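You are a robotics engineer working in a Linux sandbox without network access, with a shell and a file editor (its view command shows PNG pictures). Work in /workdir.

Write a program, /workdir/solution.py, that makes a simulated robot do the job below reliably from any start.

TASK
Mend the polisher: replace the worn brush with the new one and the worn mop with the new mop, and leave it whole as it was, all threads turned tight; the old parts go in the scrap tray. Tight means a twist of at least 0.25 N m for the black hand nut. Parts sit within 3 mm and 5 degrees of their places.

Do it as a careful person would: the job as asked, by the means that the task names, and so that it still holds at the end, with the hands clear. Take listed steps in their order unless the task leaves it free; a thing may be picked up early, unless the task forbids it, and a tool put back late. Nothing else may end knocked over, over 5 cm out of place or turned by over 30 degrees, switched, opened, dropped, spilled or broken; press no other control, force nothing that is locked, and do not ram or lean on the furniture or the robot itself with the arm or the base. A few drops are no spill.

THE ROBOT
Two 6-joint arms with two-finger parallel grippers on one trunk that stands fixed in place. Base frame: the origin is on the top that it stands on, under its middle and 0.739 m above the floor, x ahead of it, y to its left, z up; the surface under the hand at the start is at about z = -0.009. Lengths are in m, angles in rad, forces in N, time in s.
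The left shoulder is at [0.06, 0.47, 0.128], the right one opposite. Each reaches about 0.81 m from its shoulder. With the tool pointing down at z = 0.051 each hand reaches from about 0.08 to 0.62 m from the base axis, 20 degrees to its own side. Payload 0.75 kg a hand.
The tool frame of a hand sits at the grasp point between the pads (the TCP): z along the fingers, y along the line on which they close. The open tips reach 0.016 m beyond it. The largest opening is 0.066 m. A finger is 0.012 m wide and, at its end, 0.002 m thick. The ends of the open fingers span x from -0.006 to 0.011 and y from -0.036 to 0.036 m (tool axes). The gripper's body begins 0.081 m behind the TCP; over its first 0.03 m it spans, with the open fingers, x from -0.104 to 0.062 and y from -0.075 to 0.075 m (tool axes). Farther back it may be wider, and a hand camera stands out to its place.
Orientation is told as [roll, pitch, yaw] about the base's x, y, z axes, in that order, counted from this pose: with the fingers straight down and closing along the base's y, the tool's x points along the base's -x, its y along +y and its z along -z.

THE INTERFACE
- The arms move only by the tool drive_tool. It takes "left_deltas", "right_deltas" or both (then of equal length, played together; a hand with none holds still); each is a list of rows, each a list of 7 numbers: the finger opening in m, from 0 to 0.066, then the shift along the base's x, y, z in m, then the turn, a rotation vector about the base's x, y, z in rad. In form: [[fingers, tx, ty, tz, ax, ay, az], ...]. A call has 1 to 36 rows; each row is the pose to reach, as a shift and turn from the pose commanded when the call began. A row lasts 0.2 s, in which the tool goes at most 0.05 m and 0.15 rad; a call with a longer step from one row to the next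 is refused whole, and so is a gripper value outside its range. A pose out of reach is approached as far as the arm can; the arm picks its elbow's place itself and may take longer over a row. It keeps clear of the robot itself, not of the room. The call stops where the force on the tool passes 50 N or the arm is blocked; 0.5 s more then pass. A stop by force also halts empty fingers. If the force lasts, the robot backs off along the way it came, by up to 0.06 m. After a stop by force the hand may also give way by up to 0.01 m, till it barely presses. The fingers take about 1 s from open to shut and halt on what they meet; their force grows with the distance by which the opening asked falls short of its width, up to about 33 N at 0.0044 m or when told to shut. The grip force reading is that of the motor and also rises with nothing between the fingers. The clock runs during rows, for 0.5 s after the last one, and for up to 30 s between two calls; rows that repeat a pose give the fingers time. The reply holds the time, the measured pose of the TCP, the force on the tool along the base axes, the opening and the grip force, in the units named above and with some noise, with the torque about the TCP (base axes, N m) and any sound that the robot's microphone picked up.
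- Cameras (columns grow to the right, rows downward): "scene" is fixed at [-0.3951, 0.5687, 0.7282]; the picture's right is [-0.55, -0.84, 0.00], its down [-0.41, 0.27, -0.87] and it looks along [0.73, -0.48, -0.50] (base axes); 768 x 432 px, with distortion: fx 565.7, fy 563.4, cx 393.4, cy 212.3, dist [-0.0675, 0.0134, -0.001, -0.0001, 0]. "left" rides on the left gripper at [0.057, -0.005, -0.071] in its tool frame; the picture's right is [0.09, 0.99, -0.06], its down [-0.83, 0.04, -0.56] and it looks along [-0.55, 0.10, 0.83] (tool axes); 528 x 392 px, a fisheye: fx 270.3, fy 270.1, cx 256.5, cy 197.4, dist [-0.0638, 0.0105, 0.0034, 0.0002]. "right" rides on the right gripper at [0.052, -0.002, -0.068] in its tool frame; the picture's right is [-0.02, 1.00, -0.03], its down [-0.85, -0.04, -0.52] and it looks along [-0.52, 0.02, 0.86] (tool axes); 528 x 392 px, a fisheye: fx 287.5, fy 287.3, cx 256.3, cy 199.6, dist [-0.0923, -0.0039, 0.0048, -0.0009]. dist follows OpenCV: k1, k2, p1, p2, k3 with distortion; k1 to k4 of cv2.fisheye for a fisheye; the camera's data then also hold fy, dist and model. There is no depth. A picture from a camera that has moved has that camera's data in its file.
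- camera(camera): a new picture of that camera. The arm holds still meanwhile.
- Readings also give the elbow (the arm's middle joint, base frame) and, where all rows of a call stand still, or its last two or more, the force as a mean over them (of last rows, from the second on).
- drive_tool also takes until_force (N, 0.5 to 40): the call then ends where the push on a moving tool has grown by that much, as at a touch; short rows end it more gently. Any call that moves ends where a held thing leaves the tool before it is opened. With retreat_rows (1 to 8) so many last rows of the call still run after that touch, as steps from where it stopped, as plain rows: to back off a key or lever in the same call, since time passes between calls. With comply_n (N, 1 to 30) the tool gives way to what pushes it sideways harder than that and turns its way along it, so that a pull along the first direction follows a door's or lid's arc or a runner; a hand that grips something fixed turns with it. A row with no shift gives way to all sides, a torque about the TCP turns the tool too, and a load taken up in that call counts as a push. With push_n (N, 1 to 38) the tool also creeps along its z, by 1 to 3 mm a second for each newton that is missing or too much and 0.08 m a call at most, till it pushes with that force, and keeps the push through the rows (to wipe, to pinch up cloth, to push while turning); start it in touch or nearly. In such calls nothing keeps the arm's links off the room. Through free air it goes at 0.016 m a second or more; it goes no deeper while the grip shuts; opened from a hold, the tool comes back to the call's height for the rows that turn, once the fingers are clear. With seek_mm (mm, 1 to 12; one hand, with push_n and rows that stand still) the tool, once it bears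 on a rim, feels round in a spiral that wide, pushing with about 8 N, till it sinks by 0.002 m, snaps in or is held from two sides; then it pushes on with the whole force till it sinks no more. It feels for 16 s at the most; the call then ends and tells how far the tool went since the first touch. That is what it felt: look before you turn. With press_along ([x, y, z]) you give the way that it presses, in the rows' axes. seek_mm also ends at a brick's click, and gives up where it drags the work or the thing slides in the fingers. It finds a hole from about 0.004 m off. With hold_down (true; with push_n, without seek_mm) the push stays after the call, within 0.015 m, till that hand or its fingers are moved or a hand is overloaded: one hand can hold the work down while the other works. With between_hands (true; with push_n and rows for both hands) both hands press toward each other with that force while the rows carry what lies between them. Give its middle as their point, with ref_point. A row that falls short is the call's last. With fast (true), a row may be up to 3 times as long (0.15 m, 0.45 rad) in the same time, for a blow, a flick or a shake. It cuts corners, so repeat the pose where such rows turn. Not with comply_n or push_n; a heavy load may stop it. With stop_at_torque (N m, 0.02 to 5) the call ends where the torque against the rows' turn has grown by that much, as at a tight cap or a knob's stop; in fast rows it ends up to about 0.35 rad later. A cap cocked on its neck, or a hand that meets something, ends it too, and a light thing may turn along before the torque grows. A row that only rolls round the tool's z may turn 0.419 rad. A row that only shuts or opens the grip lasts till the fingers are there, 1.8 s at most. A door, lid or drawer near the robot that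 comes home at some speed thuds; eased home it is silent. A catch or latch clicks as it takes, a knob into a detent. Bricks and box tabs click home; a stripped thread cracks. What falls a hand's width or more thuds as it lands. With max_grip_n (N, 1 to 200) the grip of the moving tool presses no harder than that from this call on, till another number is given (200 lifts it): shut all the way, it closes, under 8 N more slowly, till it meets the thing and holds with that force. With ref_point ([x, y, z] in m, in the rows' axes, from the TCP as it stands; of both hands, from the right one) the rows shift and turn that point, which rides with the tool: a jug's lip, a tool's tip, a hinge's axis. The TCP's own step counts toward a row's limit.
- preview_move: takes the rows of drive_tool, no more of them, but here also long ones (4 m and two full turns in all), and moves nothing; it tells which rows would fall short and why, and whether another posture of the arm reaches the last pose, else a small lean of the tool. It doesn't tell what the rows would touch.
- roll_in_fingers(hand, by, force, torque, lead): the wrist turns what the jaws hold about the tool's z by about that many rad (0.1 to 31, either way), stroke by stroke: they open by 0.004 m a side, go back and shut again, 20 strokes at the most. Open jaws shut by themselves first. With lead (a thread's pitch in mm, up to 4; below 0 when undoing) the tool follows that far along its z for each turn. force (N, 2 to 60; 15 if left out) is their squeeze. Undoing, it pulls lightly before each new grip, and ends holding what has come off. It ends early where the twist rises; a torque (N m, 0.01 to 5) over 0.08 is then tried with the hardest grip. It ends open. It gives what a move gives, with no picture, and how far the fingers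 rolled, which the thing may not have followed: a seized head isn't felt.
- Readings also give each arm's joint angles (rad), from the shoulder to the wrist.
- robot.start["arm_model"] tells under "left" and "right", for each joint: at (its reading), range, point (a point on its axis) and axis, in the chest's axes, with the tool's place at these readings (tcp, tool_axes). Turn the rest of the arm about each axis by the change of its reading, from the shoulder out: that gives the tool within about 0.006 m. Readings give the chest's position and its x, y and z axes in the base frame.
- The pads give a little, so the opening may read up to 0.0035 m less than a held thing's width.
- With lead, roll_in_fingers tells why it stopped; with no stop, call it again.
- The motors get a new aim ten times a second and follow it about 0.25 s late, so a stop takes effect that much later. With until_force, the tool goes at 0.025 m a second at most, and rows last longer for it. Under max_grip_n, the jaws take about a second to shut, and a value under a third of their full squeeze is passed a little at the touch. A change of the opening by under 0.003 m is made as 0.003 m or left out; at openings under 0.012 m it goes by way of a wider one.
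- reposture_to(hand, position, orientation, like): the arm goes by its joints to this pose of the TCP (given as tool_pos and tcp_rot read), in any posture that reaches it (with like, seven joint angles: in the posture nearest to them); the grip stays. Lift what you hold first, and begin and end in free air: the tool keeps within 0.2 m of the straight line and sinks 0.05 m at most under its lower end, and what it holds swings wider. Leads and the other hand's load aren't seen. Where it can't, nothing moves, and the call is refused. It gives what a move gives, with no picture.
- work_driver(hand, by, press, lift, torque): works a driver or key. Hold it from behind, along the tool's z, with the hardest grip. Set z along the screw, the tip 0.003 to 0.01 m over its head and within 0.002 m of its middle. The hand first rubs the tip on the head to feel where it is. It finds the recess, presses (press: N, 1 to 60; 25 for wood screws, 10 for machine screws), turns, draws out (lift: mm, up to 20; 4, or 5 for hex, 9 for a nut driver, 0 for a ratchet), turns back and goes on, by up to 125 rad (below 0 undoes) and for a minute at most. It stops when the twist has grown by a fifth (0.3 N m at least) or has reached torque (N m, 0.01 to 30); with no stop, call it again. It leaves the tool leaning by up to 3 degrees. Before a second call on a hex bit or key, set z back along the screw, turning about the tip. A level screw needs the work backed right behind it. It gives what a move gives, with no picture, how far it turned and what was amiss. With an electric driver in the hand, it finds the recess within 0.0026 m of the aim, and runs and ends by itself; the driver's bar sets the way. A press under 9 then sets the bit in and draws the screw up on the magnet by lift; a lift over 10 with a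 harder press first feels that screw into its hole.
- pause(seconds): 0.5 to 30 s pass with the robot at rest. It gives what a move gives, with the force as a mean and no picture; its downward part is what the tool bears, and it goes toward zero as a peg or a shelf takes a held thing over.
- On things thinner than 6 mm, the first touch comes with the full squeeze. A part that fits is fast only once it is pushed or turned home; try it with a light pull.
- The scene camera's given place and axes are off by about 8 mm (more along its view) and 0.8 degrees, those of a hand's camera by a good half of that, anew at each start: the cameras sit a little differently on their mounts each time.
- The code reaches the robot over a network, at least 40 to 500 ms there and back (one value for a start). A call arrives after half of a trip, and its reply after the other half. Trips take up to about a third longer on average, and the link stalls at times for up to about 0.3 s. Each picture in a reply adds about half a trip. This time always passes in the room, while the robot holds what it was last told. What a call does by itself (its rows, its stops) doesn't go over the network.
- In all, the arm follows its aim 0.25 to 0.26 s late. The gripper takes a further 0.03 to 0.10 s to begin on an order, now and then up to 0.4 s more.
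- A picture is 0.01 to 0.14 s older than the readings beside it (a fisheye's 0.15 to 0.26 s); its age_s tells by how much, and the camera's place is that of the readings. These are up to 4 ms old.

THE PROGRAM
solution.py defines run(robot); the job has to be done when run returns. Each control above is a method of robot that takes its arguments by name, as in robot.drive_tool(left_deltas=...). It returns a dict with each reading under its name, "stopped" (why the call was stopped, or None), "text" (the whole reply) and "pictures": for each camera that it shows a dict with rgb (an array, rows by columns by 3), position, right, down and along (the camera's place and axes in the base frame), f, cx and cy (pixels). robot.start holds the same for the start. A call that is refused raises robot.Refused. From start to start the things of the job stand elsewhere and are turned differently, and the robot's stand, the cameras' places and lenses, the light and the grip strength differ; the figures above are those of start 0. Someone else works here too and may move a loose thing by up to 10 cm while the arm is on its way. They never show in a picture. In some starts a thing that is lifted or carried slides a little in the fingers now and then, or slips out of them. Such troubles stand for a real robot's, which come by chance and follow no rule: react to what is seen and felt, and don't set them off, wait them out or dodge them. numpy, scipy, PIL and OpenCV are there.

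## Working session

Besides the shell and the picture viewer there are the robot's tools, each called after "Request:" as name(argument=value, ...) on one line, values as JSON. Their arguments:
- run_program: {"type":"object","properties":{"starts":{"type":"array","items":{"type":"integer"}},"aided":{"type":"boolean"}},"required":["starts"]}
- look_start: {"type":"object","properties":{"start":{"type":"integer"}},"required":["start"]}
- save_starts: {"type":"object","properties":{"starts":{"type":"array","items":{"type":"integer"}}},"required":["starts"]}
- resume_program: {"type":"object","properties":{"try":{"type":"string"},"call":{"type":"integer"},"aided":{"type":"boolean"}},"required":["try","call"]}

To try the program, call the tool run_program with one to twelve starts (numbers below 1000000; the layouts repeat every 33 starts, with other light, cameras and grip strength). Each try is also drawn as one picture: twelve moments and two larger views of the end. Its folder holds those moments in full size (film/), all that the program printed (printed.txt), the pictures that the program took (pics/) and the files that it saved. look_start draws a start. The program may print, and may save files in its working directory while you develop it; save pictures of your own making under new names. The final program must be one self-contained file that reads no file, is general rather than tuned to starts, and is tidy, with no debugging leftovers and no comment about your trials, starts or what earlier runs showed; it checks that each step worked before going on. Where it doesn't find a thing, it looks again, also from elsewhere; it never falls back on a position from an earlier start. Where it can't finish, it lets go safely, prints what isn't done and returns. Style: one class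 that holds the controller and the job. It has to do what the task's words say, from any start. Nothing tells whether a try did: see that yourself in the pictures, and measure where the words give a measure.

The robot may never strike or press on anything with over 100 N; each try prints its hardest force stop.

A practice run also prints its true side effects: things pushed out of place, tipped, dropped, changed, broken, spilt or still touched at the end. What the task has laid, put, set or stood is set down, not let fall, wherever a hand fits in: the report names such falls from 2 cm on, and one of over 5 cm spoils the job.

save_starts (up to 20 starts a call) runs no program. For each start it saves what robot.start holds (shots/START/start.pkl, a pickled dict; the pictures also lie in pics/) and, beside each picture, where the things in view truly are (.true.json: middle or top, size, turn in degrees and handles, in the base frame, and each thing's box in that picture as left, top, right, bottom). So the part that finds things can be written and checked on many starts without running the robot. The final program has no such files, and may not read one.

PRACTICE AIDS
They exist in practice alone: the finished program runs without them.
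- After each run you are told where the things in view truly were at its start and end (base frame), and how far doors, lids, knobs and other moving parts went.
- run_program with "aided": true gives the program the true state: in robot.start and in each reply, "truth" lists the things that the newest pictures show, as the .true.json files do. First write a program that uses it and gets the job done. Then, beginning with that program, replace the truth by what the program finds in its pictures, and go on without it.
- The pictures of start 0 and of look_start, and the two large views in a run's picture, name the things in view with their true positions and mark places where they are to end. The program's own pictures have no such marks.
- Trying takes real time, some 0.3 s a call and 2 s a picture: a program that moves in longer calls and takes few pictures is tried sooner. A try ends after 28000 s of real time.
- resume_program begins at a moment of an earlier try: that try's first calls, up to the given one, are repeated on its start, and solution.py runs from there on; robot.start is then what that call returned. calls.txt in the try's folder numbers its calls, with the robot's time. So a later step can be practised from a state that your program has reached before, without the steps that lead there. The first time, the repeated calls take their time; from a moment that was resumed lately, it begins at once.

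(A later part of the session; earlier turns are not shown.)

```bash
cd /workdir && cat src/b_motion.py
```

```text
class PolisherMender:
    """The arms' controller and the job. Poses are true ones, in the calibrated frame of their arm."""

    def __init__(self, robot):
        self.robot = robot
        self.left, self.right = self.new_arm("left", 0.3), self.new_arm("right", 0.0)
        self.spindle = np.array([0.0, 0, 0, 0, 0, 0, 0.975])
        self.board = 0.0
        self.nut_rise = 0.0
        self.mounted = [BLACK_BRUSH, WORN_BRUSH, WORN_MOP, FLANGE, NUT]
        self.places = {}
        self.tray = None

    @property
    def scale(self):
        return self.spindle[6]

    def height(self, part):
        return 1e-3 * self.scale * part.height

    # Readings and motion

    def new_arm(self, side, easy_lean):
        start = self.robot.start
        model, picture = start["arm_model"][side], start["pictures"][side]
        arm = SimpleNamespace(
            side=side, chest=np.array([0, 0, start["chest position"][2]]),
            axes=unit(np.array(model["axis"])[JOINTS]), points=np.array(model["point"])[JOINTS],
            limits=np.array(model["range"])[JOINTS],
            model_joints=np.array(model["at"])[JOINTS], model_tcp=np.array(model["tcp"]),
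            model_axes=orthonormal(model["tool_axes"]), offsets=np.zeros(6),
            opening=WIDE_OPEN, easy_lean=easy_lean, trims=np.zeros((2, 6)), command_known=False, held=None)
        arm.shoulder = arm.points[1] + arm.chest
        arm.points[5] = arm.model_tcp
        arm.axes[5] = arm.model_axes[:, 2] * np.sign(arm.model_axes[:, 2] @ arm.axes[5])
        self.read(arm, start)
        arm.command = arm.goal = arm.joints
        position, axes = self.pose(arm)
        arm.camera = SimpleNamespace(
            lens={key: picture[key] for key in ("f", "fy", "cx", "cy", "dist")},
            eye=axes.T @ (picture["position"] - position),
            axes=axes.T @ orthonormal([picture["right"], picture["down"], picture["along"]]))
        return arm

    @staticmethod
    def read(arm, reply):
        """Keeps the readings; the tool's pose sharpens the coarsely told joint angles."""
        joints = np.array(reply[f"{arm.side}_joint angles"])[JOINTS]
        axes = Rotation.from_euler("xyz", reply[f"{arm.side}_tcp_rot"]).as_matrix() @ FINGERS_DOWN
        at, rot, jacobian = forward(arm, joints, True)
        error = np.r_[reply[f"{arm.side}_tool_pos"] - at, turn_vector(axes @ rot.T)]
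        weighted = jacobian.T * np.repeat([12.0, 1.0], 3)
        arm.joints = joints + np.linalg.solve(weighted @ jacobian + np.eye(6), weighted @ error)
        arm.gap = reply[f"{arm.side}_finger_gap"]
        arm.force = np.array(reply[f"{arm.side}_wrist_force"])
        arm.torque = np.array(reply[f"{arm.side}_ft_torque"])

    @staticmethod
    def pose(arm):
        return forward(arm, arm.joints + arm.offsets)

    @staticmethod
    def heading(arm, point):
        return np.arctan2(point[1] - arm.shoulder[1], point[0] - arm.shoulder[0])

    def drive(self, arm, commands, **options):
        """Sends one row for each set of joint angles; tells whether a torque stop ended them."""
        for first in range(0, len(commands), 36):
            origin, axes = forward(arm, arm.command)
            poses = [forward(arm, joints) for joints in commands[first:first + 36]]
            rows = [[float(value) for value in (arm.opening, *(at - origin), *turn_vector(rot @ axes.T))]
                    for at, rot in poses]
            reply = self.robot.drive_tool(**{f"{arm.side}_deltas": rows}, **options)
            self.read(arm, reply)
            arm.command, stopped = commands[first + len(rows) - 1], reply["stopped"] or ""
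            if stopped:
                arm.command, arm.goal, arm.command_known = arm.joints, arm.joints, False
            if arm.held and (arm.gap < 0.015 or "left the tool" in stopped):
                part, arm.held = arm.held.part, None
                self.places[part] = np.r_[self.pose(arm)[0][:2], self.board]
                raise RuntimeError(f"the {part.name} slipped out of the fingers")
            if stopped and "stop_at_torque" not in options:
                raise RuntimeError(stopped)
            if stopped:
                return True
        return False

    def command_pose(self, arm, position, axes):
        """Rows count from the commanded pose; where that isn't known, this commands one outright."""
        arm.command = inverse(arm, position, axes, arm.joints)
        self.read(arm, self.robot.reposture_to(
            hand=arm.side, position=position.tolist(), like=np.insert(arm.command, 2, 0).tolist(),
            orientation=Rotation.from_matrix(axes @ FINGERS_DOWN).as_euler("xyz").tolist()))
        arm.goal, arm.command_known = arm.joints, True

    def take_command(self, arm):
        if not arm.command_known:
            self.command_pose(arm, *forward(arm, arm.joints + self.lead(arm, arm.joints, np.zeros(6))))

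    @staticmethod
    def lead(arm, joints, way):
        """How far each joint's command has to lie ahead of it, for its sag and its friction."""
        position, axes = forward(arm, joints)
        load = np.hypot(*(position - WRIST_TO_TCP * axes[:, 2] - arm.shoulder)[:2])
        return load * SAG + way * (DEAD_BAND + load * LOAD_BAND) + np.where(way > 0, *arm.trims) * (way != 0)

    def follow(self, arm, path, learn=0.0, **options):
        """Runs through joint readings. In free air, a part of what they fall short by is learnt."""
        commands, turned_at, way = [], arm.goal, np.zeros(6)
        for joints in path:
            moved = joints - turned_at
            way = np.where(np.abs(moved) > LEAST_STEP, np.sign(moved), way)
            turned_at = np.where(moved * way > 0, joints, turned_at)
            commands.append(joints + np.where(way, self.lead(arm, joints, way), arm.command - arm.goal))
        arm.goal = path[-1]
        stopped = self.drive(arm, commands + commands[-1:], **options)
        if learn:
            learnt = learn * (arm.goal - arm.joints) * [way > 0, way < 0]
            arm.trims, arm.goal = np.clip(arm.trims + learnt, -0.012, 0.012), arm.joints
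        return stopped

    def route(self, arm, poses, pace=0.03, free=True):
        """Moves the tool in straight lines through these poses."""
        self.take_command(arm)
        path = [arm.goal + arm.offsets]
        start = forward(arm, path[0])
        poses = [(at, leaned(arm, at, rot, needed_lean(arm, at, rot))) for at, rot in in_steps(start, poses, pace)]
        for pose in in_steps(start, poses, pace):
            path.append(inverse(arm, *pose, path[-1]))
        self.follow(arm, np.array(path[1:]) - arm.offsets, 0.3 * free)

    def line(self, arm, position, axes, pace=0.03, free=True):
        self.route(arm, [(position, axes)], pace, free)

    def shift(self, arm, by, pace=0.01):
        """Moves the tool on where it may touch something; tells how far it stays behind."""
        position, axes = forward(arm, arm.goal + arm.offsets)
        self.line(arm, position + by, axes, pace, free=False)
        return (position + by - self.pose(arm)[0]) @ unit(by)

    def bear(self, arm, weight):
        """Bears down where the hand is: at 1 it is about to sink against its friction, at -1 to rise."""
        arm.goal = arm.joints
        self.drive(arm, [arm.joints + self.lead(arm, arm.joints, weight * np.array([0, 1, 1, 0, 0, 0]))])

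    def roll(self, arm, angle, pace=0.39, **options):
        """Turns the wrist alone to this angle, clockwise as seen from above."""
        count = int(abs(angle - arm.goal[5]) / pace) + 1
        path = np.linspace(arm.goal, np.r_[arm.goal[:5], angle], count + 1)[1:]
        return self.follow(arm, path, **options)

    def lean_for(self, arm, point):
        """How far the fingers lean outward at this point: more where the arm is stretched."""
        lean = np.clip(2.5 * (np.hypot(*(point - arm.shoulder)[:2]) - 0.26), -0.25, arm.easy_lean)
        return lean + needed_lean(arm, point, tool_axes(self.heading(arm, point), lean), 0.004)

    def travel(self, arm, position, axes=None):
        """Goes up, across and down to a pose, round the polisher if that is in the way."""
        if axes is None:
            axes = tool_axes(self.heading(arm, position), self.lean_for(arm, position))
        at, rot = self.pose(arm)
        length = np.linalg.norm((position - at)[:2])
        height = CARRY_HEIGHT if length > 0.04 else max(at[2], position[2])
        first, last = np.maximum(at, [-1, -1, height]), np.maximum(position, [-1, -1, height])
        part = np.clip((self.spindle[:2] - at[:2]) @ (position - at)[:2] / (length ** 2 + 1e-9), 0, 1)
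        passing = first + part * (last - first)
        if self.near_polisher(at, 0.1) or self.near_polisher(position, 0.1):
            part = POLISHER_BERTH / max(length, POLISHER_BERTH)
            part = part if first[2] > last[2] else 1 - part
            passing = np.maximum(first + part * (last - first), [-1, -1, max(first[2], last[2])])
        elif 0 < part < 1 and self.near_polisher(passing, POLISHER_BERTH) and passing[2] < self.spindle[2] + 0.03:
            passing[:2] = self.spindle[:2] + POLISHER_BERTH * unit(passing[:2] - self.spindle[:2])
        between = turn(part * turn_vector(axes @ rot.T)) @ rot
        self.route(arm, [(first, rot), (passing, between), (last, axes), (position, axes)])

    def near_polisher(self, point, within):
        return np.linalg.norm(point[:2] - self.spindle[:2]) < within

    def centre(self, arm, point, target, within):
        """Brings a point that rides with the tool over the target, by the two joints that stick least."""
        way = np.zeros(6)
        for _ in range(10):
            position, axes, jacobian = forward(arm, arm.joints + arm.offsets, True)
            error = (target - position - axes @ point)[:2]
            if np.linalg.norm(error) < within:
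                break
            levers = jacobian[:3] + np.cross(jacobian[3:].T, axes @ point).T
            step = np.zeros(6)
            step[[0, 4]] = np.linalg.solve(levers[:2, [0, 4]], error)
            step[np.abs(step) * np.linalg.norm(levers, axis=0) < 0.7 * within] = 0
            before, way = way, np.where(step, np.sign(step), way)
            self.drive(arm, [arm.command + 0.8 * step + 0.7 * DEAD_BAND * (way - before)] * 2)
        arm.goal = arm.joints

    def set_fingers(self, arm, opening, force=FULL_GRIP):
        arm.opening, arm.held = min(opening, WIDE_OPEN), None
        self.drive(arm, [arm.command], max_grip_n=force)

    # Seeing

    def look(self, arm):
        rgb = np.ascontiguousarray(self.robot.camera(camera=arm.side)["pictures"][arm.side]["rgb"], np.uint8)
        return self.place_view(arm, SimpleNamespace(rgb=rgb, tone=tone(rgb), lens=arm.camera.lens,
                                                    joints=arm.joints, gap=arm.gap))

    @staticmethod
    def place_view(arm, view):
        position, axes = forward(arm, view.joints + arm.offsets)
        view.eye, view.axes = position + axes @ arm.camera.eye, axes @ arm.camera.axes
        view.clear = unhidden(arm.camera, view.gap, view.rgb.shape[:2])
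        view.field = edge_field(view.tone) * view.clear[..., None]
        return view

    def calibrate(self, arm, views):
        """Finds the joints' offsets and the camera's seat.

        They are those at which rays to the same spot meet and the fingers are where they are seen.
        """
        a, b, rays_a, rays_b, weight = matched_rays(views)
        told = arm.camera
        blend = np.mean([view.tone for view in views], 0)
        fingers = SimpleNamespace(tone=blend, clear=np.ones(blend.shape[:2], np.uint8), **vars(told))
        points, tangents = finger_edges(WIDE_OPEN)
        shifts = lattice(*[span(0.012, 0.0008)] * 3).reshape(-1, 3)
        x, y = edge_normals(fingers, points, tangents)[1].T
        field = sample(edge_field(blend / 2), project(fingers, points - shifts[:, None]))
        shift = shifts[(field[..., 0] @ (x * x - y * y) + field[..., 1] @ (2 * x * y)).argmax()]
        pixels, normals = edge_normals(fingers, points - shift, tangents)
        beside, trust = nearest_edges(fingers, pixels, normals, 3)

        def unpack(values):
            return np.r_[0, values[:5]], SimpleNamespace(lens=told.lens, eye=told.eye + values[5:8],
                                                         axes=turn(values[8:]) @ told.axes)

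        def misfit(values):
            offsets, camera = unpack(values)
            at, rot = map(np.array, zip(*(forward(arm, view.joints + offsets) for view in views)))
            eyes, axes = at + rot @ camera.eye, rot @ camera.axes
            first, second = np.einsum("nij,nj->ni", axes[a], rays_a), np.einsum("nij,nj->ni", axes[b], rays_b)
            plane, other = np.cross(eyes[a] - eyes[b], first), np.cross(eyes[a] - eyes[b], second)
            apart = (plane * second).sum(1) / np.sqrt((plane ** 2 + other ** 2).sum(1))
            off_finger = ((project(camera, points) - pixels) * normals).sum(1) - beside
            return np.r_[told.lens["f"] * weight * apart, trust * off_finger]

        doubt = np.r_[0.006, 0.006, [0.05] * 3, [0.004] * 3, [0.005] * 3]
        values = np.r_[np.zeros(5), shift, np.zeros(3)]
        for slack in np.repeat([15, 5, 1.5, 0.7, 0.5], 4):
            error = misfit(values)
            slopes = np.array([misfit(values + nudge) - error for nudge in np.diag(1e-3 * doubt)]) * 1e3
            weighted = slopes / (slack + error ** 2 / slack) ** 2
            values = values - doubt * np.linalg.solve(weighted @ slopes.T + np.eye(11),
                                                      weighted @ error + values / doubt)
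        if np.mean(np.abs(misfit(values)) < 0.7) < 0.25:
            raise RuntimeError(f"the {arm.side} arm's pictures don't agree with each other")
        arm.offsets, arm.camera = unpack(values)
        arm.limits = arm.limits + arm.offsets[:, None]
        return [self.place_view(arm, view) for view in views]
```

```bash
cd /workdir && sed -n 1,330p src/c_job.py
```

```text
    def calibrate_round(self, arm, point):
        """Calibrates the arm on pictures taken from all round a point; returns them."""
        heading, views = self.heading(arm, point), []
        for back, aside, above, lean, roll in [
                (0.15, 0, 0.12, 0.1, 0), (0.07, 0.07, 0.06, 0.2, -0.7), (0.03, 0.09, 0.09, 0.35, -1.2),
                (0.06, 0.04, 0.12, 0.4, -0.6), (0.08, 0, 0.08, 0.5, 0), (0.04, -0.09, 0.08, 0.3, 1.2),
                (0.08, -0.08, 0.05, 0.2, 0.7), (0.13, 0, 0.02, 0.1, 0), (0.09, 0, -0.01, 0.55, 0),
                (0.05, 0, 0.055, 0.3, 0)]:
            spot = point + turn(heading * UP) @ [-back, aside, above]
            self.line(arm, spot, tool_axes(heading, max(lean, self.lean_for(arm, spot)), roll))
            views.append(self.look(arm))
        return self.calibrate(arm, views)

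    def views_from(self, arm, spot):
        """Two pictures from one spot, with the camera swung to either side."""
        self.travel(arm, spot)
        arm.opening, views = WIDE_OPEN, []
        for angle in (-0.75, 0.75):
            self.roll(arm, angle)
            views.append(self.look(arm))
        self.roll(arm, 0)
        return views

    def find_polisher(self):
        """Roughly where the spindle's tip is, going by the polisher's green body."""
        arm = self.right
        ground = lattice(0.35 + span(0.25, 0.004), span(0.35, 0.004), [0.04])[:, :, 0]
        for spot in ([0.22, -0.22, 0.34], [0.25, -0.12, 0.36], [0.32, -0.25, 0.34]):
            self.travel(arm, np.array(spot), tool_axes(self.heading(arm, spot), 0.15))
            colours, shown = plan_view(self.look(arm), ground)
            greenness = np.log(colours + 8) @ [-0.7, 1, -0.3]
            green = shown & (greenness > np.percentile(greenness[shown], 75) + 0.1)
            cover = cv2.GaussianBlur(green * 1.0, (0, 0), 10)
            if cover.max() > 0.25:
                body = green & (np.linalg.norm(ground - ground.reshape(-1, 3)[cover.argmax()], axis=2) < 0.15)
                return np.r_[np.percentile(ground[body][:, :2], [3, 97], axis=0).mean(0), 1e-3 * SPINDLE_HEIGHT]
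        raise RuntimeError("the polisher isn't to be seen")

    def seat(self, part):
        """The state of a part that is on the spindle, or of the next one once it is there."""
        below = self.mounted[:self.mounted.index(part)] if part in self.mounted else self.mounted
        top = stack_top(below + [part]) + self.nut_rise * (part is NUT)
        return np.r_[on_part(self.spindle, top * UP), self.spindle[3:]]

    def adopt(self, *fits):
        """Takes the best of these fits of the stack for true; tells whether it is good enough for that."""
        fit = max(fits, key=lambda other: other.score)
        self.note('stack', fit.state[[0, 1, 2, 6]], [(len(f.parts), round(float(f.score), 2), round(float(getattr(f, 'nut', 0)), 2)) for f in fits], 'rise', 1e3 * (getattr(fit, 'nut_top', np.nan) - self.spindle[2]) / self.scale - 4.5)  #D
        if fit.score > 0.25:
            self.mounted = fit.parts
            self.spindle = np.r_[fit.state[:2], self.spindle[2], fit.state[3:]]
            if NUT in fit.parts:
                self.nut_rise = 1e3 * (fit.nut_top - self.spindle[2]) / self.scale - stack_top(fit.parts)
        return fit.score > 0.25

    def on_spindle(self, part):
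        """Looks afresh where the spindle is, and tells whether this part is the top one on it."""
        below = [other for other in self.mounted if other is not part]
        for across in (0.012, 0.12, 0.012, 0.06, 0.012):
            views = self.views_from(self.right, self.spindle[:3] + 0.045 * UP)
            found = self.adopt(*(fit_stack(parts, self.spindle, views, across, 0.002)
                                 for parts in (below, below + [part])))
            if found and across < 0.02:
                return part in self.mounted
            if not found and across > 0.1:
                self.spindle[:2] = self.find_polisher()[:2]
        raise RuntimeError("the spindle doesn't look as it should")

    def survey(self):
        for arm in (self.left, self.right):
            self.command_pose(arm, *self.rest_pose(arm))
        self.spindle[:3] = self.find_polisher()
        views = self.calibrate_round(self.right, self.spindle[:3])
        fit = fit_stack(self.mounted, self.spindle, views, 0.05, 0.026, 0.03)
        if not self.adopt(fit):
            raise RuntimeError("the polisher's spindle isn't to be seen")
        self.spindle = fit.state
        self.board = self.spindle[2] - 1e-3 * self.scale * SPINDLE_HEIGHT
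        self.rest(self.right)
        self.calibrate_round(self.left, np.array([0.33, 0.22, 0.2]))
        self.rest(self.left)

    def rest_pose(self, arm):
        spot = np.array([0.28, 0.78 * arm.shoulder[1], 0.3])
        return spot, tool_axes(self.heading(arm, spot))

    def rest(self, arm):
        self.travel(arm, *self.rest_pose(arm))

    def fit_lying(self, part, views, near, across):
        """The state of a part that lies upright near a point, if the pictures show it there."""
        state = np.r_[near[:2], self.board + self.height(part), 0, 0, 0, self.scale]
        state = best_shift(part, state, views, across, 0.009, 0.003)
        tilts = [(0, 0)] + [0.17 * np.array([np.cos(way), np.sin(way)]) for way in np.arange(6) * np.pi / 3]
        fits = [best_shift(part, np.r_[state[:3], tilt, 0, self.scale], views, 0.003, 0.003, 0.0015) for tilt in tilts]
        state = max(fits, key=lambda fit: agreement(part, fit, views)[0])
        state = refine(part, state, views, [0.005, 0.005, 0.005, 0.1, 0.1, 0.5, 0])
        if np.hypot(*state[3:5]) * part.radius < 3:
            state = refine(part, state * [1, 1, 1, 0, 0, 1, 1], views, [0.005, 0.005, 0.005, 0, 0, 0.5, 0], (3, 2, 2))
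        self.note('lying', part.name, state[:5], agreement(part, state, views), colouring(part, state, views), self.robot.truth.get(NAMES[part.name]))  #D
        if colouring(part, state, views)[0] > part.tint and agreement(part, state, views)[0] > 0.3:
            return state
        return None

    def find_lying(self, arm, part):
        """Looks for a part on the table: where it was last, or else from higher up; then from close by."""
        side = np.sign(arm.shoulder[1])
        lookouts = [np.array([x, side * y, 0.25]) for x, y in [(0.27, 0.31), (0.18, 0.17), (0.33, 0.38), (0.35, 0.24)]]
        for lookout in [None] * self.reaches(arm, self.places.get(part)) + lookouts:
            if lookout is None:
                state = self.places[part]
            else:
                state = self.fit_lying(part, self.views_from(arm, lookout), lookout + [0.06, -0.06 * side, 0], 0.27)
            for _ in range(3):
                if not self.reaches(arm, state):
                    break
                outward = state[:2] - self.spindle[:2]
                spot = self.spindle[:2] + outward * max(1, 0.14 / np.linalg.norm(outward))
                near, views = state, self.views_from(arm, np.r_[spot, self.board + 0.06 + self.height(part)])
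                state = self.fit_lying(part, views, near, 0.025)
                if state is not None:
                    self.places[part] = state[:3] - self.height(part) * UP
                    return state
                state = self.fit_lying(part, views, near, 0.13)
        return None

    def reaches(self, arm, point):
        """Whether a point on the table is known, near enough for this arm and not behind the polisher."""
        if point is None or self.near_polisher(point, 0.08):
            return False
        way, to_spindle = point[:2] - arm.shoulder[:2], self.spindle[:2] - arm.shoulder[:2]
        behind = self.near_polisher(arm.shoulder[:2] + way * min(1, to_spindle @ way / (way @ way)), 0.07)
        return bool(np.linalg.norm(way) < 0.63 and not behind)

    def fit_tray(self, views, least=0.55):
        """Finds the red tray's middle and the direction of its length; tells whether the pictures show it."""
        ground = lattice(0.33 + span(0.33, 0.003), -0.33 + span(0.3, 0.003), [self.board + 0.025])[:, :, 0]
        red, other = False, False
        for view in views:
            colours, shown = plan_view(view, ground)
            red, other = red | shown & (redness(colours) > 0.7), other | shown
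        evidence, window, fits = np.where(red, 1.0, -0.4 * other), lattice(*[span(0.15, 0.003)] * 2), []
        for angle in np.radians(np.arange(-90, 90, 3)):
            along = np.array([np.cos(angle), np.sin(angle)])
            inside = np.all(np.abs(window @ [along * [1, -1], along[::-1]]) < TRAY_SIZE / 2, axis=2)
            score = cv2.filter2D(evidence, -1, inside / inside.sum(), borderType=cv2.BORDER_CONSTANT)
            if self.tray:
                off = np.linalg.norm(ground[..., :2] - self.tray[0], axis=2) + 0.1 * np.linalg.norm(along - self.tray[1])
                score -= 3 * np.minimum(off, 0.01) + 0.1 * off
            fits.append((score.max(), ground.reshape(-1, 3)[score.argmax(), :2], along))
        score, *tray = max(fits, key=lambda fit: fit[0])
        self.note('tray', score, tray, self.robot.truth.get('scrap tray')); cv2.imwrite(f'tray{self.robot.n}.png', (evidence * 127 + 127).astype(np.uint8))  #D
        found = score > least
        self.tray = tray if found else self.tray
        return found

    def find_tray(self):
        for spot in ([0.29, -0.34, 0.27], [0.35, -0.32, 0.3], [0.25, -0.28, 0.32]):
            if self.fit_tray(self.views_from(self.right, np.array(spot))):
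                return
        raise RuntimeError("the scrap tray isn't to be seen")

    def tray_spot(self, part):
        """Each worn part has one half of the tray."""
        middle, along = self.tray
        return np.r_[middle + (0.052 if part is WORN_MOP else -0.052) * along, self.board + 0.004]

    def free_spot(self, arm, wish, radius):
        """The spot nearest to the wished one with bare table all round it."""
        views = self.views_from(arm, np.r_[np.add(wish, [0.03, 0]), 0.18])
        ground = lattice(0.11 + span(0.13, 0.002), wish[1] + span(0.17, 0.002), [self.board - 0.005])[:, :, 0]
        seen, taken = False, False
        for view in views:
            colours, shown = plan_view(view, ground)
            shade = np.log(cv2.medianBlur(colours, 3) + 6)
            shade = shade - np.median(shade[shown & (np.abs(ground[..., 0] - 0.09) < 0.04)], 0)
            unlike = (np.ptp(shade, axis=2) > 0.17) | (shade.mean(2) < -1)
            seen, taken = seen | shown, taken | shown & unlike
        bare = cv2.medianBlur((seen & ~taken).astype(np.uint8), 3)
        room = 0.002 * cv2.distanceTransform(np.pad(bare, 1), cv2.DIST_L2, 5)[1:-1, 1:-1] - radius
        off = np.linalg.norm(ground[..., :2] - wish, axis=2)
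        best = (np.minimum(room, 0.025) - 0.1 * off - (off > 0.08)).argmax()
        self.note('spot', ground.reshape(-1, 3)[best], room.flat[best]); cv2.imwrite(f'bare{self.robot.n}.png', np.hstack([np.dstack([bare * 255] * 3), colours[..., ::-1].clip(0, 255)]).astype(np.uint8))  #D
        if room.flat[best] < 0:
            raise RuntimeError("there is no free place on the table")
        return np.r_[ground.reshape(-1, 3)[best, :2], self.board - BOARD_THICKNESS]

    # Handling parts

    def grip_pose(self, part, state, heading, lean):
        """The tool's pose with the fingers round a part's top tier, as deep as they go."""
        axis = part_axes(state)[:, 2]
        axes = turn_onto(UP, axis) @ tool_axes(heading, lean)
        waist = -0.5e-3 * self.scale * part.tiers[0][1]
        depth = self.height(NUT) - 0.002 if part is NUT else 2 * waist
        beyond = (depth - waist - TIP_HALF_WIDTH * abs(np.sin(lean))) / np.cos(lean)
        return state[:3] - waist * axis - axes @ (FINGER_TIP - beyond * UP), axes

    def hits_stack(self, position, axes):
        """Whether the hand's body would meet the spindle or the discs on it."""
        discs = circle(NEW_MOP.radius, stack_top(self.mounted[:3]) - 12)[0]
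        points = (on_part(self.spindle, np.r_[discs, np.outer(np.arange(0, -90, -10), UP)]) - position) @ axes
        return np.any(np.all((HAND_BODY[0] < points) & (points < HAND_BODY[1]), axis=1))

    def reach_down(self, arm, position, axes, point, within, above=0.018):
        """Comes down to just above a pose, keeping one point of the tool over its place there."""
        riding = axes.T @ (point - position)
        self.line(arm, position + above * UP, axes, 0.006)
        self.centre(arm, riding, point, 2 * within)
        self.shift(arm, (position[2] + 0.003 - self.pose(arm)[0][2]) * UP, 0.005)
        self.centre(arm, riding, point, within)

    def grasp(self, arm, part, state, lean):
        poses = [self.grip_pose(part, state, self.heading(arm, state) + swing, lean)
                 for swing in sorted(span(2.4, 0.3), key=abs)]
        position, axes = min(poses, key=lambda pose: self.hits_stack(*pose))
        if self.hits_stack(position, axes):
            raise RuntimeError(f"the {part.name} lies too near the polisher")
        width = 2e-3 * self.scale * part.tiers[0][0]
        arm.opening = width + (0.009 if part is FLANGE else 0.014)
        self.travel(arm, position + 0.03 * UP, axes)
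        self.reach_down(arm, position, axes, state[:3], 0.001)
        for _ in range(3):
            too_high = self.pose(arm)[0][2] - position[2]
            if too_high > 0.0007:
                self.shift(arm, -min(too_high + 0.0005, 0.004) * UP)
        self.show(arm, 'grasp', (position, axes), NAMES[part.name])  #D
        if self.pose(arm)[0][2] > position[2] + 0.004:
            raise RuntimeError(f"the fingers don't get down round the {part.name}")
        self.set_fingers(arm, 0)
        if abs(arm.gap + 0.002 - width) > 0.0035:
            raise RuntimeError(f"the fingers didn't get the {part.name}")
        self.hold(arm, part, state)

    def hold(self, arm, part, state):
        """Notes where in the hand a part is: its top, and its axes with y along the fingers' closing."""
        position, axes = self.pose(arm)
        axis = unit(axes.T @ part_axes(state)[:, 2] * [1, 0, 1])
        arm.held = SimpleNamespace(part=part, top=axes.T @ (state[:3] - position) * [1, 0, 1],
                                   axes=np.c_[np.cross([0, 1, 0], axis), [0, 1, 0], axis])

    def check_grip(self, arm):
        """Looks how the held part sits in the fingers now; returns the picture with the part left out."""
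        held, view = arm.held, self.look(arm)
        close = SimpleNamespace(**{**vars(view), "eye": held.axes.T @ (arm.camera.eye - held.top),
                                   "axes": held.axes.T @ arm.camera.axes})
        shifts = lattice(span(0.005, 0.0007), [0], span(0.012, 0.0007)).reshape(-1, 3)
        fits = []
        for tilt in span(0.3, 0.1):
            for turned in range(1 + (held.part is NUT)):
                state = np.r_[0, 0, 0, 0, tilt, np.pi / 6 * turned, self.scale]
                state[:3] = shifts[agreement(held.part, state, [close], shifts).argmax()]
                fits.append(refine(held.part, state, [close], [0.002, 0.0003, 0.003, 0, 0, 0.3, 0], (3, 3, 2, 2)))
        state = max(fits, key=lambda fit: agreement(held.part, fit, [close])[0] - 0.5 * abs(fit[4]))
        self.note('inhand', held.part.name, (state[:6] * 1e3).round(1), agreement(held.part, state, [close]), self.robot.truth.get(NAMES[held.part.name]))  #D
        if agreement(held.part, state, [close])[0] < 0.2:
            raise RuntimeError(f"the {held.part.name} doesn't sit right in the fingers")
        held.top, held.axes = held.top + held.axes @ state[:3], held.axes @ turn([state[3], state[4], 0])
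        rim = project(close, on_part(state, 1.1 * outline(held.part, state, close)[0]))
        cv2.fillConvexPoly(view.clear, cv2.convexHull(rim.astype(np.int32)), 0)
        return view

    def foot(self, arm):
        """The middle of the held part's underside, in tool axes."""
        return arm.held.top - self.height(arm.held.part) * arm.held.axes[:, 2]

    def foot_level(self, arm):
        position, axes = self.pose(arm)
        return position[2] + axes[2] @ self.foot(arm)

    def upright_pose(self, arm, foot):
        """The tool's pose at which the held part stands upright on this point."""
        for swing in np.arange(0, 2, 0.25):
            axes = turn((self.heading(arm, foot) + swing) * UP) @ arm.held.axes.T
            position = foot - axes @ self.foot(arm)
            if needed_lean(arm, position + 0.04 * UP, axes, 0.004) >= 0:
                break
        return position, axes

    def lower(self, arm, level):
        """Lowers the held part till it bears on something; tells how far above the level that is."""
        first = above = self.foot_level(arm) - level
        halts = 0
        while above > -0.015 and halts < (1 if above < 0.002 else 3):
            step = 0.004 if first - above < 0.025 else np.clip(above, 0.004, 0.01)
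            self.shift(arm, -step * UP, 0.004)
            before, above = above, self.foot_level(arm) - level
            halts = halts + 1 if before - above < 0.35 * step else 0
            self.show(arm, f'lower {above * 1e3:.1f} {((self.pose(arm)[0] + self.pose(arm)[1] @ self.foot(arm) - self.spindle[:3])[:2] * 1e3).round(1)}', None, NAMES[arm.held.part.name])  #D
        return above

    def draw_up(self, arm, level):
        """Lifts the held part straight up till its foot is at this level."""
        position, axes = self.pose(arm)
        way = max(level - self.foot_level(arm), 0.008)
        arm.goal = arm.joints
        for lift in np.linspace(0.008, way, int(way / 0.03) + 2):
            self.line(arm, position + lift * UP, axes, 0.008, free=False)
            self.show(arm, 'up', (position + lift * UP, axes), NAMES[arm.held.part.name])  #D
            if self.pose(arm)[0][2] < position[2] + lift - 0.012:
                raise RuntimeError(f"the {arm.held.part.name} sticks on the spindle")

    def let_go(self, arm):
        """Stops pressing, opens the fingers a little and draws the hand straight up into the clear."""
        self.bear(arm, -0.5)
        self.set_fingers(arm, max(arm.gap, 0.025) + 0.014)
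        position, axes = self.pose(arm)
        clear = self.spindle[2] + 0.045 if self.near_polisher(position, 0.06) else self.board + 0.07
        self.line(arm, np.maximum(position + 0.01 * UP, [-1, -1, clear]), axes, 0.015)

    def set_down(self, arm, spot):
        """Carries the held part to a spot and lowers it till it stands."""
        part = arm.held.part
        self.travel(arm, *self.upright_pose(arm, spot + 0.02 * UP))
        self.line(arm, *self.upright_pose(arm, spot + 0.007 * UP), 0.007)
        self.lower(arm, spot[2])
        self.places[part] = spot
        self.let_go(arm)

    def carry_to_tray(self, part):
        """Carries a worn part over its spot in the tray, following the tray if that was moved."""
        arm, views = self.right, []
        for _ in range(3):
            spot = self.tray_spot(part)
            self.travel(arm, *self.upright_pose(arm, spot + 0.1 * UP))
            views.append(self.check_grip(arm))
            self.fit_tray(views, 0.0)
            if np.linalg.norm(self.tray_spot(part) - spot) < 0.008:
                break
        return spot
```

```bash
cd /workdir && sed -n 331,800p src/c_job.py
```

```text
    def lift(self, arm, part, state, lean):
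        """Grasps a lying part and looks, just above the table, whether it sits well."""
        self.grasp(arm, part, state, lean)
        self.shift(arm, 0.012 * UP)
        self.check_grip(arm)

    def hand_over(self, part):
        """The left hand fetches a part and stands it where the right hand reaches it."""
        arm = self.left
        self.rest(self.right)
        spot = self.free_spot(arm, HANDOVER, 1e-3 * self.scale * part.radius)
        state = self.find_lying(arm, part)
        if state is None:
            raise RuntimeError(f"the {part.name} isn't to be seen lying upright")
        self.lift(arm, part, state, self.lean_for(arm, state[:3]))
        self.set_down(arm, spot)
        self.rest(arm)
        self.check('handed')  #D

    def pick_up(self, part):
        """Takes a lying part into the right hand, with the lean that it needs over the spindle."""
        arm = self.right
        state = self.find_lying(arm, part) if self.reaches(arm, self.places.get(part)) else None
        if state is None:
            self.hand_over(part)
            self.on_spindle(part)
            state = self.find_lying(arm, part)
        if state is None:
            raise RuntimeError(f"the {part.name} isn't where the left hand stood it")
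        self.lift(arm, part, state, self.spindle_lean(part))

    def spindle_lean(self, part):
        return self.lean_for(self.right, self.spindle[:3] + (self.height(part) + 0.022) * UP)

    def slide_on(self, part):
        """Slides the held part over the spindle's tip and down to its seat."""
        arm, tip = self.right, self.spindle[:3]
        seat = self.seat(part)[2] - self.height(part)
        self.travel(arm, *self.upright_pose(arm, tip + 0.022 * UP))
        self.check('over spindle')  #D
        for tries, aside in enumerate([(0, 0), (0, 0), (1, 0), (-1, 0), (0, 1), (0, -1)]):
            self.check_grip(arm)
            aim = tip + 0.0012 * np.r_[aside, 0]
            self.reach_down(arm, *self.upright_pose(arm, aim), aim, 0.0006 if part is NUT else 0.0008, 0.008)
            if -0.008 < self.lower(arm, seat) < min(0.006, tip[2] - seat - 0.0027 + 0.0004 * tries):
                self.mounted = self.mounted + [part]
                return self.let_go(arm)
            self.draw_up(arm, tip[2] + 0.02)
        raise RuntimeError(f"the {part.name} doesn't go down the spindle")

    # The nut

    def over_nut(self):
        """Puts the open fingers round the nut; tells how long a stroke they can make without cocking it."""
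        arm = self.right
        head, lean = on_part(self.seat(NUT), -6.5 * UP), self.lean_for(arm, self.spindle[:3] + 0.012 * UP)
        axes = tool_axes(self.heading(arm, head), lean)
        arm.opening = NUT_OPENING
        self.travel(arm, head + 0.035 * UP, axes)
        self.reach_down(arm, head - 0.003 * axes[:, 2], axes, head, 0.001)
        return min(2.4, 0.22 / max(lean, 0.01))

    def face_nut(self):
        """Looks how high the nut stands, follows it there and centres the wrist's axis on it."""
        arm = self.right
        self.roll(arm, 0)
        if not self.adopt(fit_stack(self.mounted, self.spindle, [self.look(arm)], 0.006, 0)):
            raise RuntimeError("the nut isn't on the spindle")
        head = on_part(self.seat(NUT), -6.5 * UP)
        arm.goal = arm.joints
        too_low = head[2] + 0.006 - self.pose(arm)[0][2]
        if abs(too_low) > 0.003:
            self.shift(arm, too_low * UP)
        position, axes = self.pose(arm)
        self.centre(arm, (head - position) @ axes[:, 2] * UP, head, 0.001)

    def twist(self):
        """The clockwise torque with which the right wrist bears on the nut."""
        return -self.right.torque @ forward(self.right, self.right.joints)[1][:, 2]

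    def stroke(self, length, force, weight=0.0, **options):
        """Turns the nut clockwise by about this angle and lets go of it; tells whether it met a stop."""
        arm = self.right
        self.roll(arm, -length / 2)
        self.set_fingers(arm, 0, force)
        if weight:
            self.bear(arm, weight)
        stopped = self.roll(arm, length / 2, **options)
        self.show(arm, f'stroke {length:.2f} twist {self.twist():.2f} q6 {arm.joints[5]:.2f} rise {self.nut_rise:.1f} pol {self.robot.truth.get("shoe polisher", {}).get("yaw")}', None, 'black hand nut')  #D
        if weight:
            self.bear(arm, 0.0)
        self.set_fingers(arm, NUT_OPENING)
        self.take_command(arm)
        return stopped

    def lifts_off(self):
        """Pulls lightly at the nut; keeps hold of it if it comes."""
        arm = self.right
        self.set_fingers(arm, 0)
        self.hold(arm, NUT, self.seat(NUT))
        arm.goal = arm.joints
        if self.shift(arm, 0.012 * UP, 0.004) < 0.01:
            return True
        self.bear(arm, 0.3)
        self.set_fingers(arm, NUT_OPENING)
        return False

    def unscrew_nut(self):
        """Undoes the nut and ends holding it. Bearing down at first keeps the polisher from turning along."""
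        short, lowest = self.over_nut(), np.inf
        for _ in range(50):
            self.face_nut()
            lowest = min(lowest, self.nut_rise)
            threaded = 2 * np.pi * (SURELY_THREADED - self.nut_rise) / THREAD_PITCH
            if self.nut_rise < min(lowest + 0.6, 1.5):
                self.stroke(-0.45, FULL_GRIP, 3.0, pace=0.1)
            elif threaded < -np.pi and self.lifts_off():
                return
            self.stroke(-np.clip(threaded, short, FULL_STROKE), LIGHT_GRIP)
        raise RuntimeError("the nut doesn't come off")

    def tighten_nut(self):
        """Turns the nut on in small steps with the full grip; tells the twist that it reached."""
        arm, twists = self.right, [0.0]
        self.set_fingers(arm, 0)
        self.bear(arm, 3.0)
        for steps in range(12):
            self.roll(arm, arm.goal[5] + 0.02)
            twists.append(self.twist())
            twist = np.mean(twists[-2:])
            self.show(arm, f'tighten twist {self.twist():.2f} q6 {arm.joints[5]:.3f} lag {arm.command[5] - arm.joints[5]:.3f} pol {self.robot.truth.get("shoe polisher", {}).get("yaw")}', None, 'black hand nut')  #D
            if twist > TIGHT_TWIST or (steps > 2 and twist < SEATED_TWIST):
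                break
        self.bear(arm, 0.0)
        self.set_fingers(arm, NUT_OPENING)
        self.face_nut()
        return twist

    def run_nut_down(self):
        """Starts the nut on its thread and turns it with a light grip till it sits firmly on the flange."""
        short = self.over_nut()
        self.face_nut()
        caught = max(self.nut_rise - 1.2, SURELY_THREADED)
        self.check('at nut')  #D
        for _ in range(40):
            before = self.nut_rise
            stopped = self.stroke(short if before > caught else FULL_STROKE, LIGHT_GRIP, 1.3, stop_at_torque=0.15)
            self.face_nut()
            halted = stopped or self.nut_rise > before - 0.5
            if halted and self.nut_rise < 1.5 and self.tighten_nut() > SEATED_TWIST:
                return
            if stopped and self.nut_rise > caught:
                self.stroke(-short, LIGHT_GRIP)
        raise RuntimeError("the nut doesn't run down its thread")

    # The job

    def remove(self, part):
        """Takes the top part off the spindle: a worn one into the tray, another one to the table."""
        arm = self.right
        if part in PARKING:
            spot = self.free_spot(arm, PARKING[part], 0.025)
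        else:
            self.find_tray()
            spot = self.tray_spot(part)
        if self.on_spindle(part):
            self.places[part] = spot
            if part is NUT:
                self.unscrew_nut()
            else:
                self.grasp(arm, part, self.seat(part), self.spindle_lean(part))
            self.draw_up(arm, self.spindle[2] + 0.014)
            self.mounted = self.mounted[:-1]
        else:
            self.pick_up(part)
        if part not in PARKING:
            spot = self.carry_to_tray(part)
        self.set_down(arm, spot)
        state = self.find_lying(arm, part)
        if state is None or np.linalg.norm(state[:2] - spot[:2]) > 0.025:
            raise RuntimeError(f"the {part.name} doesn't lie where it was put")

    def mount(self, part):
        """Puts a part on the spindle."""
        if part not in self.mounted:
            self.pick_up(part)
            self.slide_on(part)
        if not self.on_spindle(part):
            raise RuntimeError(f"the {part.name} isn't on the spindle")

    def fasten(self, nut):
        self.mount(nut)
        self.run_nut_down()
        if self.tighten_nut() < LEAST_TWIST:
            raise RuntimeError("the nut doesn't get tight")
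        self.let_go(self.right)
        if not self.on_spindle(nut) or self.nut_rise > 2:
            raise RuntimeError("the nut doesn't sit on the flange")

    def free_hands(self):
        """Stands whatever a hand holds in a safe place, and takes both hands clear."""
        for arm in (self.left, self.right):
            part = arm.held.part if arm.held else None
            if part is None or part in self.mounted:
                if part:
                    self.lower(arm, self.seat(part)[2] - self.height(part))
                self.let_go(arm)
            else:
                if self.near_polisher(self.pose(arm)[0], 0.06):
                    self.draw_up(arm, self.spindle[2] + 0.014)
                self.set_down(arm, self.places[part])
            self.rest(arm)

    def attempt(self, step, *parts):
        """Does a step, starting it afresh after any trouble; tells whether it worked in the end."""
        for tries in range(5):
            try:
                if tries:
                    self.free_hands()
                    if tries == 4:
                        break
                    for part in parts:
                        self.on_spindle(part)
                step(*parts)
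                self.check(f'{step.__name__} {[part.name for part in parts]}')  #D
                return True
            except (RuntimeError, ValueError, self.robot.Refused) as trouble:
                print(f"Trouble: {trouble}.")
                self.note('TROUBLE', trouble); _tb.print_exc(file=self.robot.out); self.check('trouble')  #D
        return False

    def mend(self):
        steps = [(self.survey, (), "find the polisher")]
        steps += [(self.remove, (part,), f"take the {part.name} off") for part in (NUT, FLANGE)]
        steps += [(self.remove, (part,), f"put the {part.name} in the tray") for part in (WORN_MOP, WORN_BRUSH)]
        steps += [(self.mount, (part,), f"put the {part.name} on") for part in (NEW_BRUSH, NEW_MOP, FLANGE)]
        steps += [(self.fasten, (NUT,), "screw the hand nut on tight")]
        undone, stuck = [], False
        for step, parts, words in steps:
            if stuck or not self.attempt(step, *parts):
                undone.append(words)
                stuck = stuck or step != self.remove or parts[0] in self.mounted
        if not stuck:
            self.attempt(self.free_hands)
        print("Not done: " + "; ".join(undone) + "." if undone else "The polisher is mended.")


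def run(robot):
    PolisherMender(robot).mend()
```

```bash
cd /workdir && cat mk.sh && ls dev && cat dev/nt.sh dev/ed.py && ls runs | tail -30
```

```text
#!/bin/bash
cd /workdir; cat src/a_head.py src/b_motion.py src/c_job.py dev/wrap.py dev/$1.py > solution.py; python3 -c "import solution"; date
an1.py
an2.py
an3.py
an4.py
an5.py
an6.py
an7.py
ba.py
base.py
calls.py
cs.py
e1.py
e2.py
e3.py
ed.py
fing.py
gap.py
geo.py
inh.py
jc.py
jit.py
jt.py
lo.py
mock.py
mont.py
mv.py
nt.sh
nu.py
ov.py
sizes.py
sm.py
tw.sh
vis0.py
wrap.py
x1.py
x10.py
x2.py
x3.py
x4.py
x5.py
x6.py
x7.py
x8.py
x9.py
yaw.py
#!/bin/bash
# nt.sh RUN from to [regex]
awk -v a=$2 -v b=$3 '$1+0>=a && $1+0<=b' /workdir/runs/$1/notes.txt | grep -E "${4:-.}" | sed -E 's/ p \[[^]]*\]//; s/ T \[[^]]*\]//; s/  +/ /g; s/\[ /[/g; s/(\.[0-9]{4})[0-9]+/\1/g; s/, /,/g; s/\b0\.([0-9])/.\1/g' | cut -c1-200
def sub(f,a,b,end=None):
    f='/workdir/src/'+{'a':'a_head','b':'b_motion','c':'c_job'}[f]+'.py' if len(f)==1 else f
    s=open(f).read(); i=s.index(a); j=s.index(end,i) if end else i+len(a); open(f,'w').write(s[:i]+b+s[j:])
012_start0
013_start17
013_start6
014_start17
014_start6
015_start17
015_start6
016_start17
016_start6
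017_start17
017_start6
018_start22
018_start6
019_start0
019_start17
019_start22
019_start8
020_start1
020_start2
021_start1
022_start1
022_start6
023_start10
023_start11
023_start12
023_start13
023_start3
023_start4
023_start7
023_start9
```

```bash
cd /workdir && for s in 10 11 12; do echo == $s; cat runs/023_start$s/printed.txt; done; grep -n TROUBLE runs/023_start12/notes.txt
```

```text
== 10
Trouble: the new brush slipped out of the fingers.
Trouble: the new brush slipped out of the fingers.
Trouble: the new brush doesn't go down the spindle.
Trouble: the new brush doesn't go down the spindle.
Not done: put the new brush on; put the new mop on; put the flange on; screw the hand nut on tight.
== 11
Trouble: stopped in row 2 (right hand): the force on the tool passed its limit at 50 N (the readings are from after the stop); the commanded pose is now the measured one.
Trouble: stopped in row 2 (right hand): the force on the tool passed its limit at 50 N (the readings are from after the stop); the commanded pose is now the measured one.
Trouble: stopped in row 2 (right hand): the force on the tool passed its limit at 50 N (the readings are from after the stop); the commanded pose is now the measured one.
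Trouble: the scrap tray isn't to be seen.
Trouble: the new mop slipped out of the fingers.
Trouble: the flange slipped out of the fingers.
Not done: put the worn brush in the tray.
== 12
Trouble: the fingers didn't get the hand nut.
Trouble: the nut isn't on the spindle.
Trouble: the nut isn't on the spindle.
Trouble: the nut isn't on the spindle.
Not done: screw the hand nut on tight.
150:508 640.3 TROUBLE the fingers didn't get the hand nut
174:534 670.6 TROUBLE the nut isn't on the spindle
192:561 701.2 TROUBLE the nut isn't on the spindle
210:590 733.9 TROUBLE the nut isn't on the spindle
```

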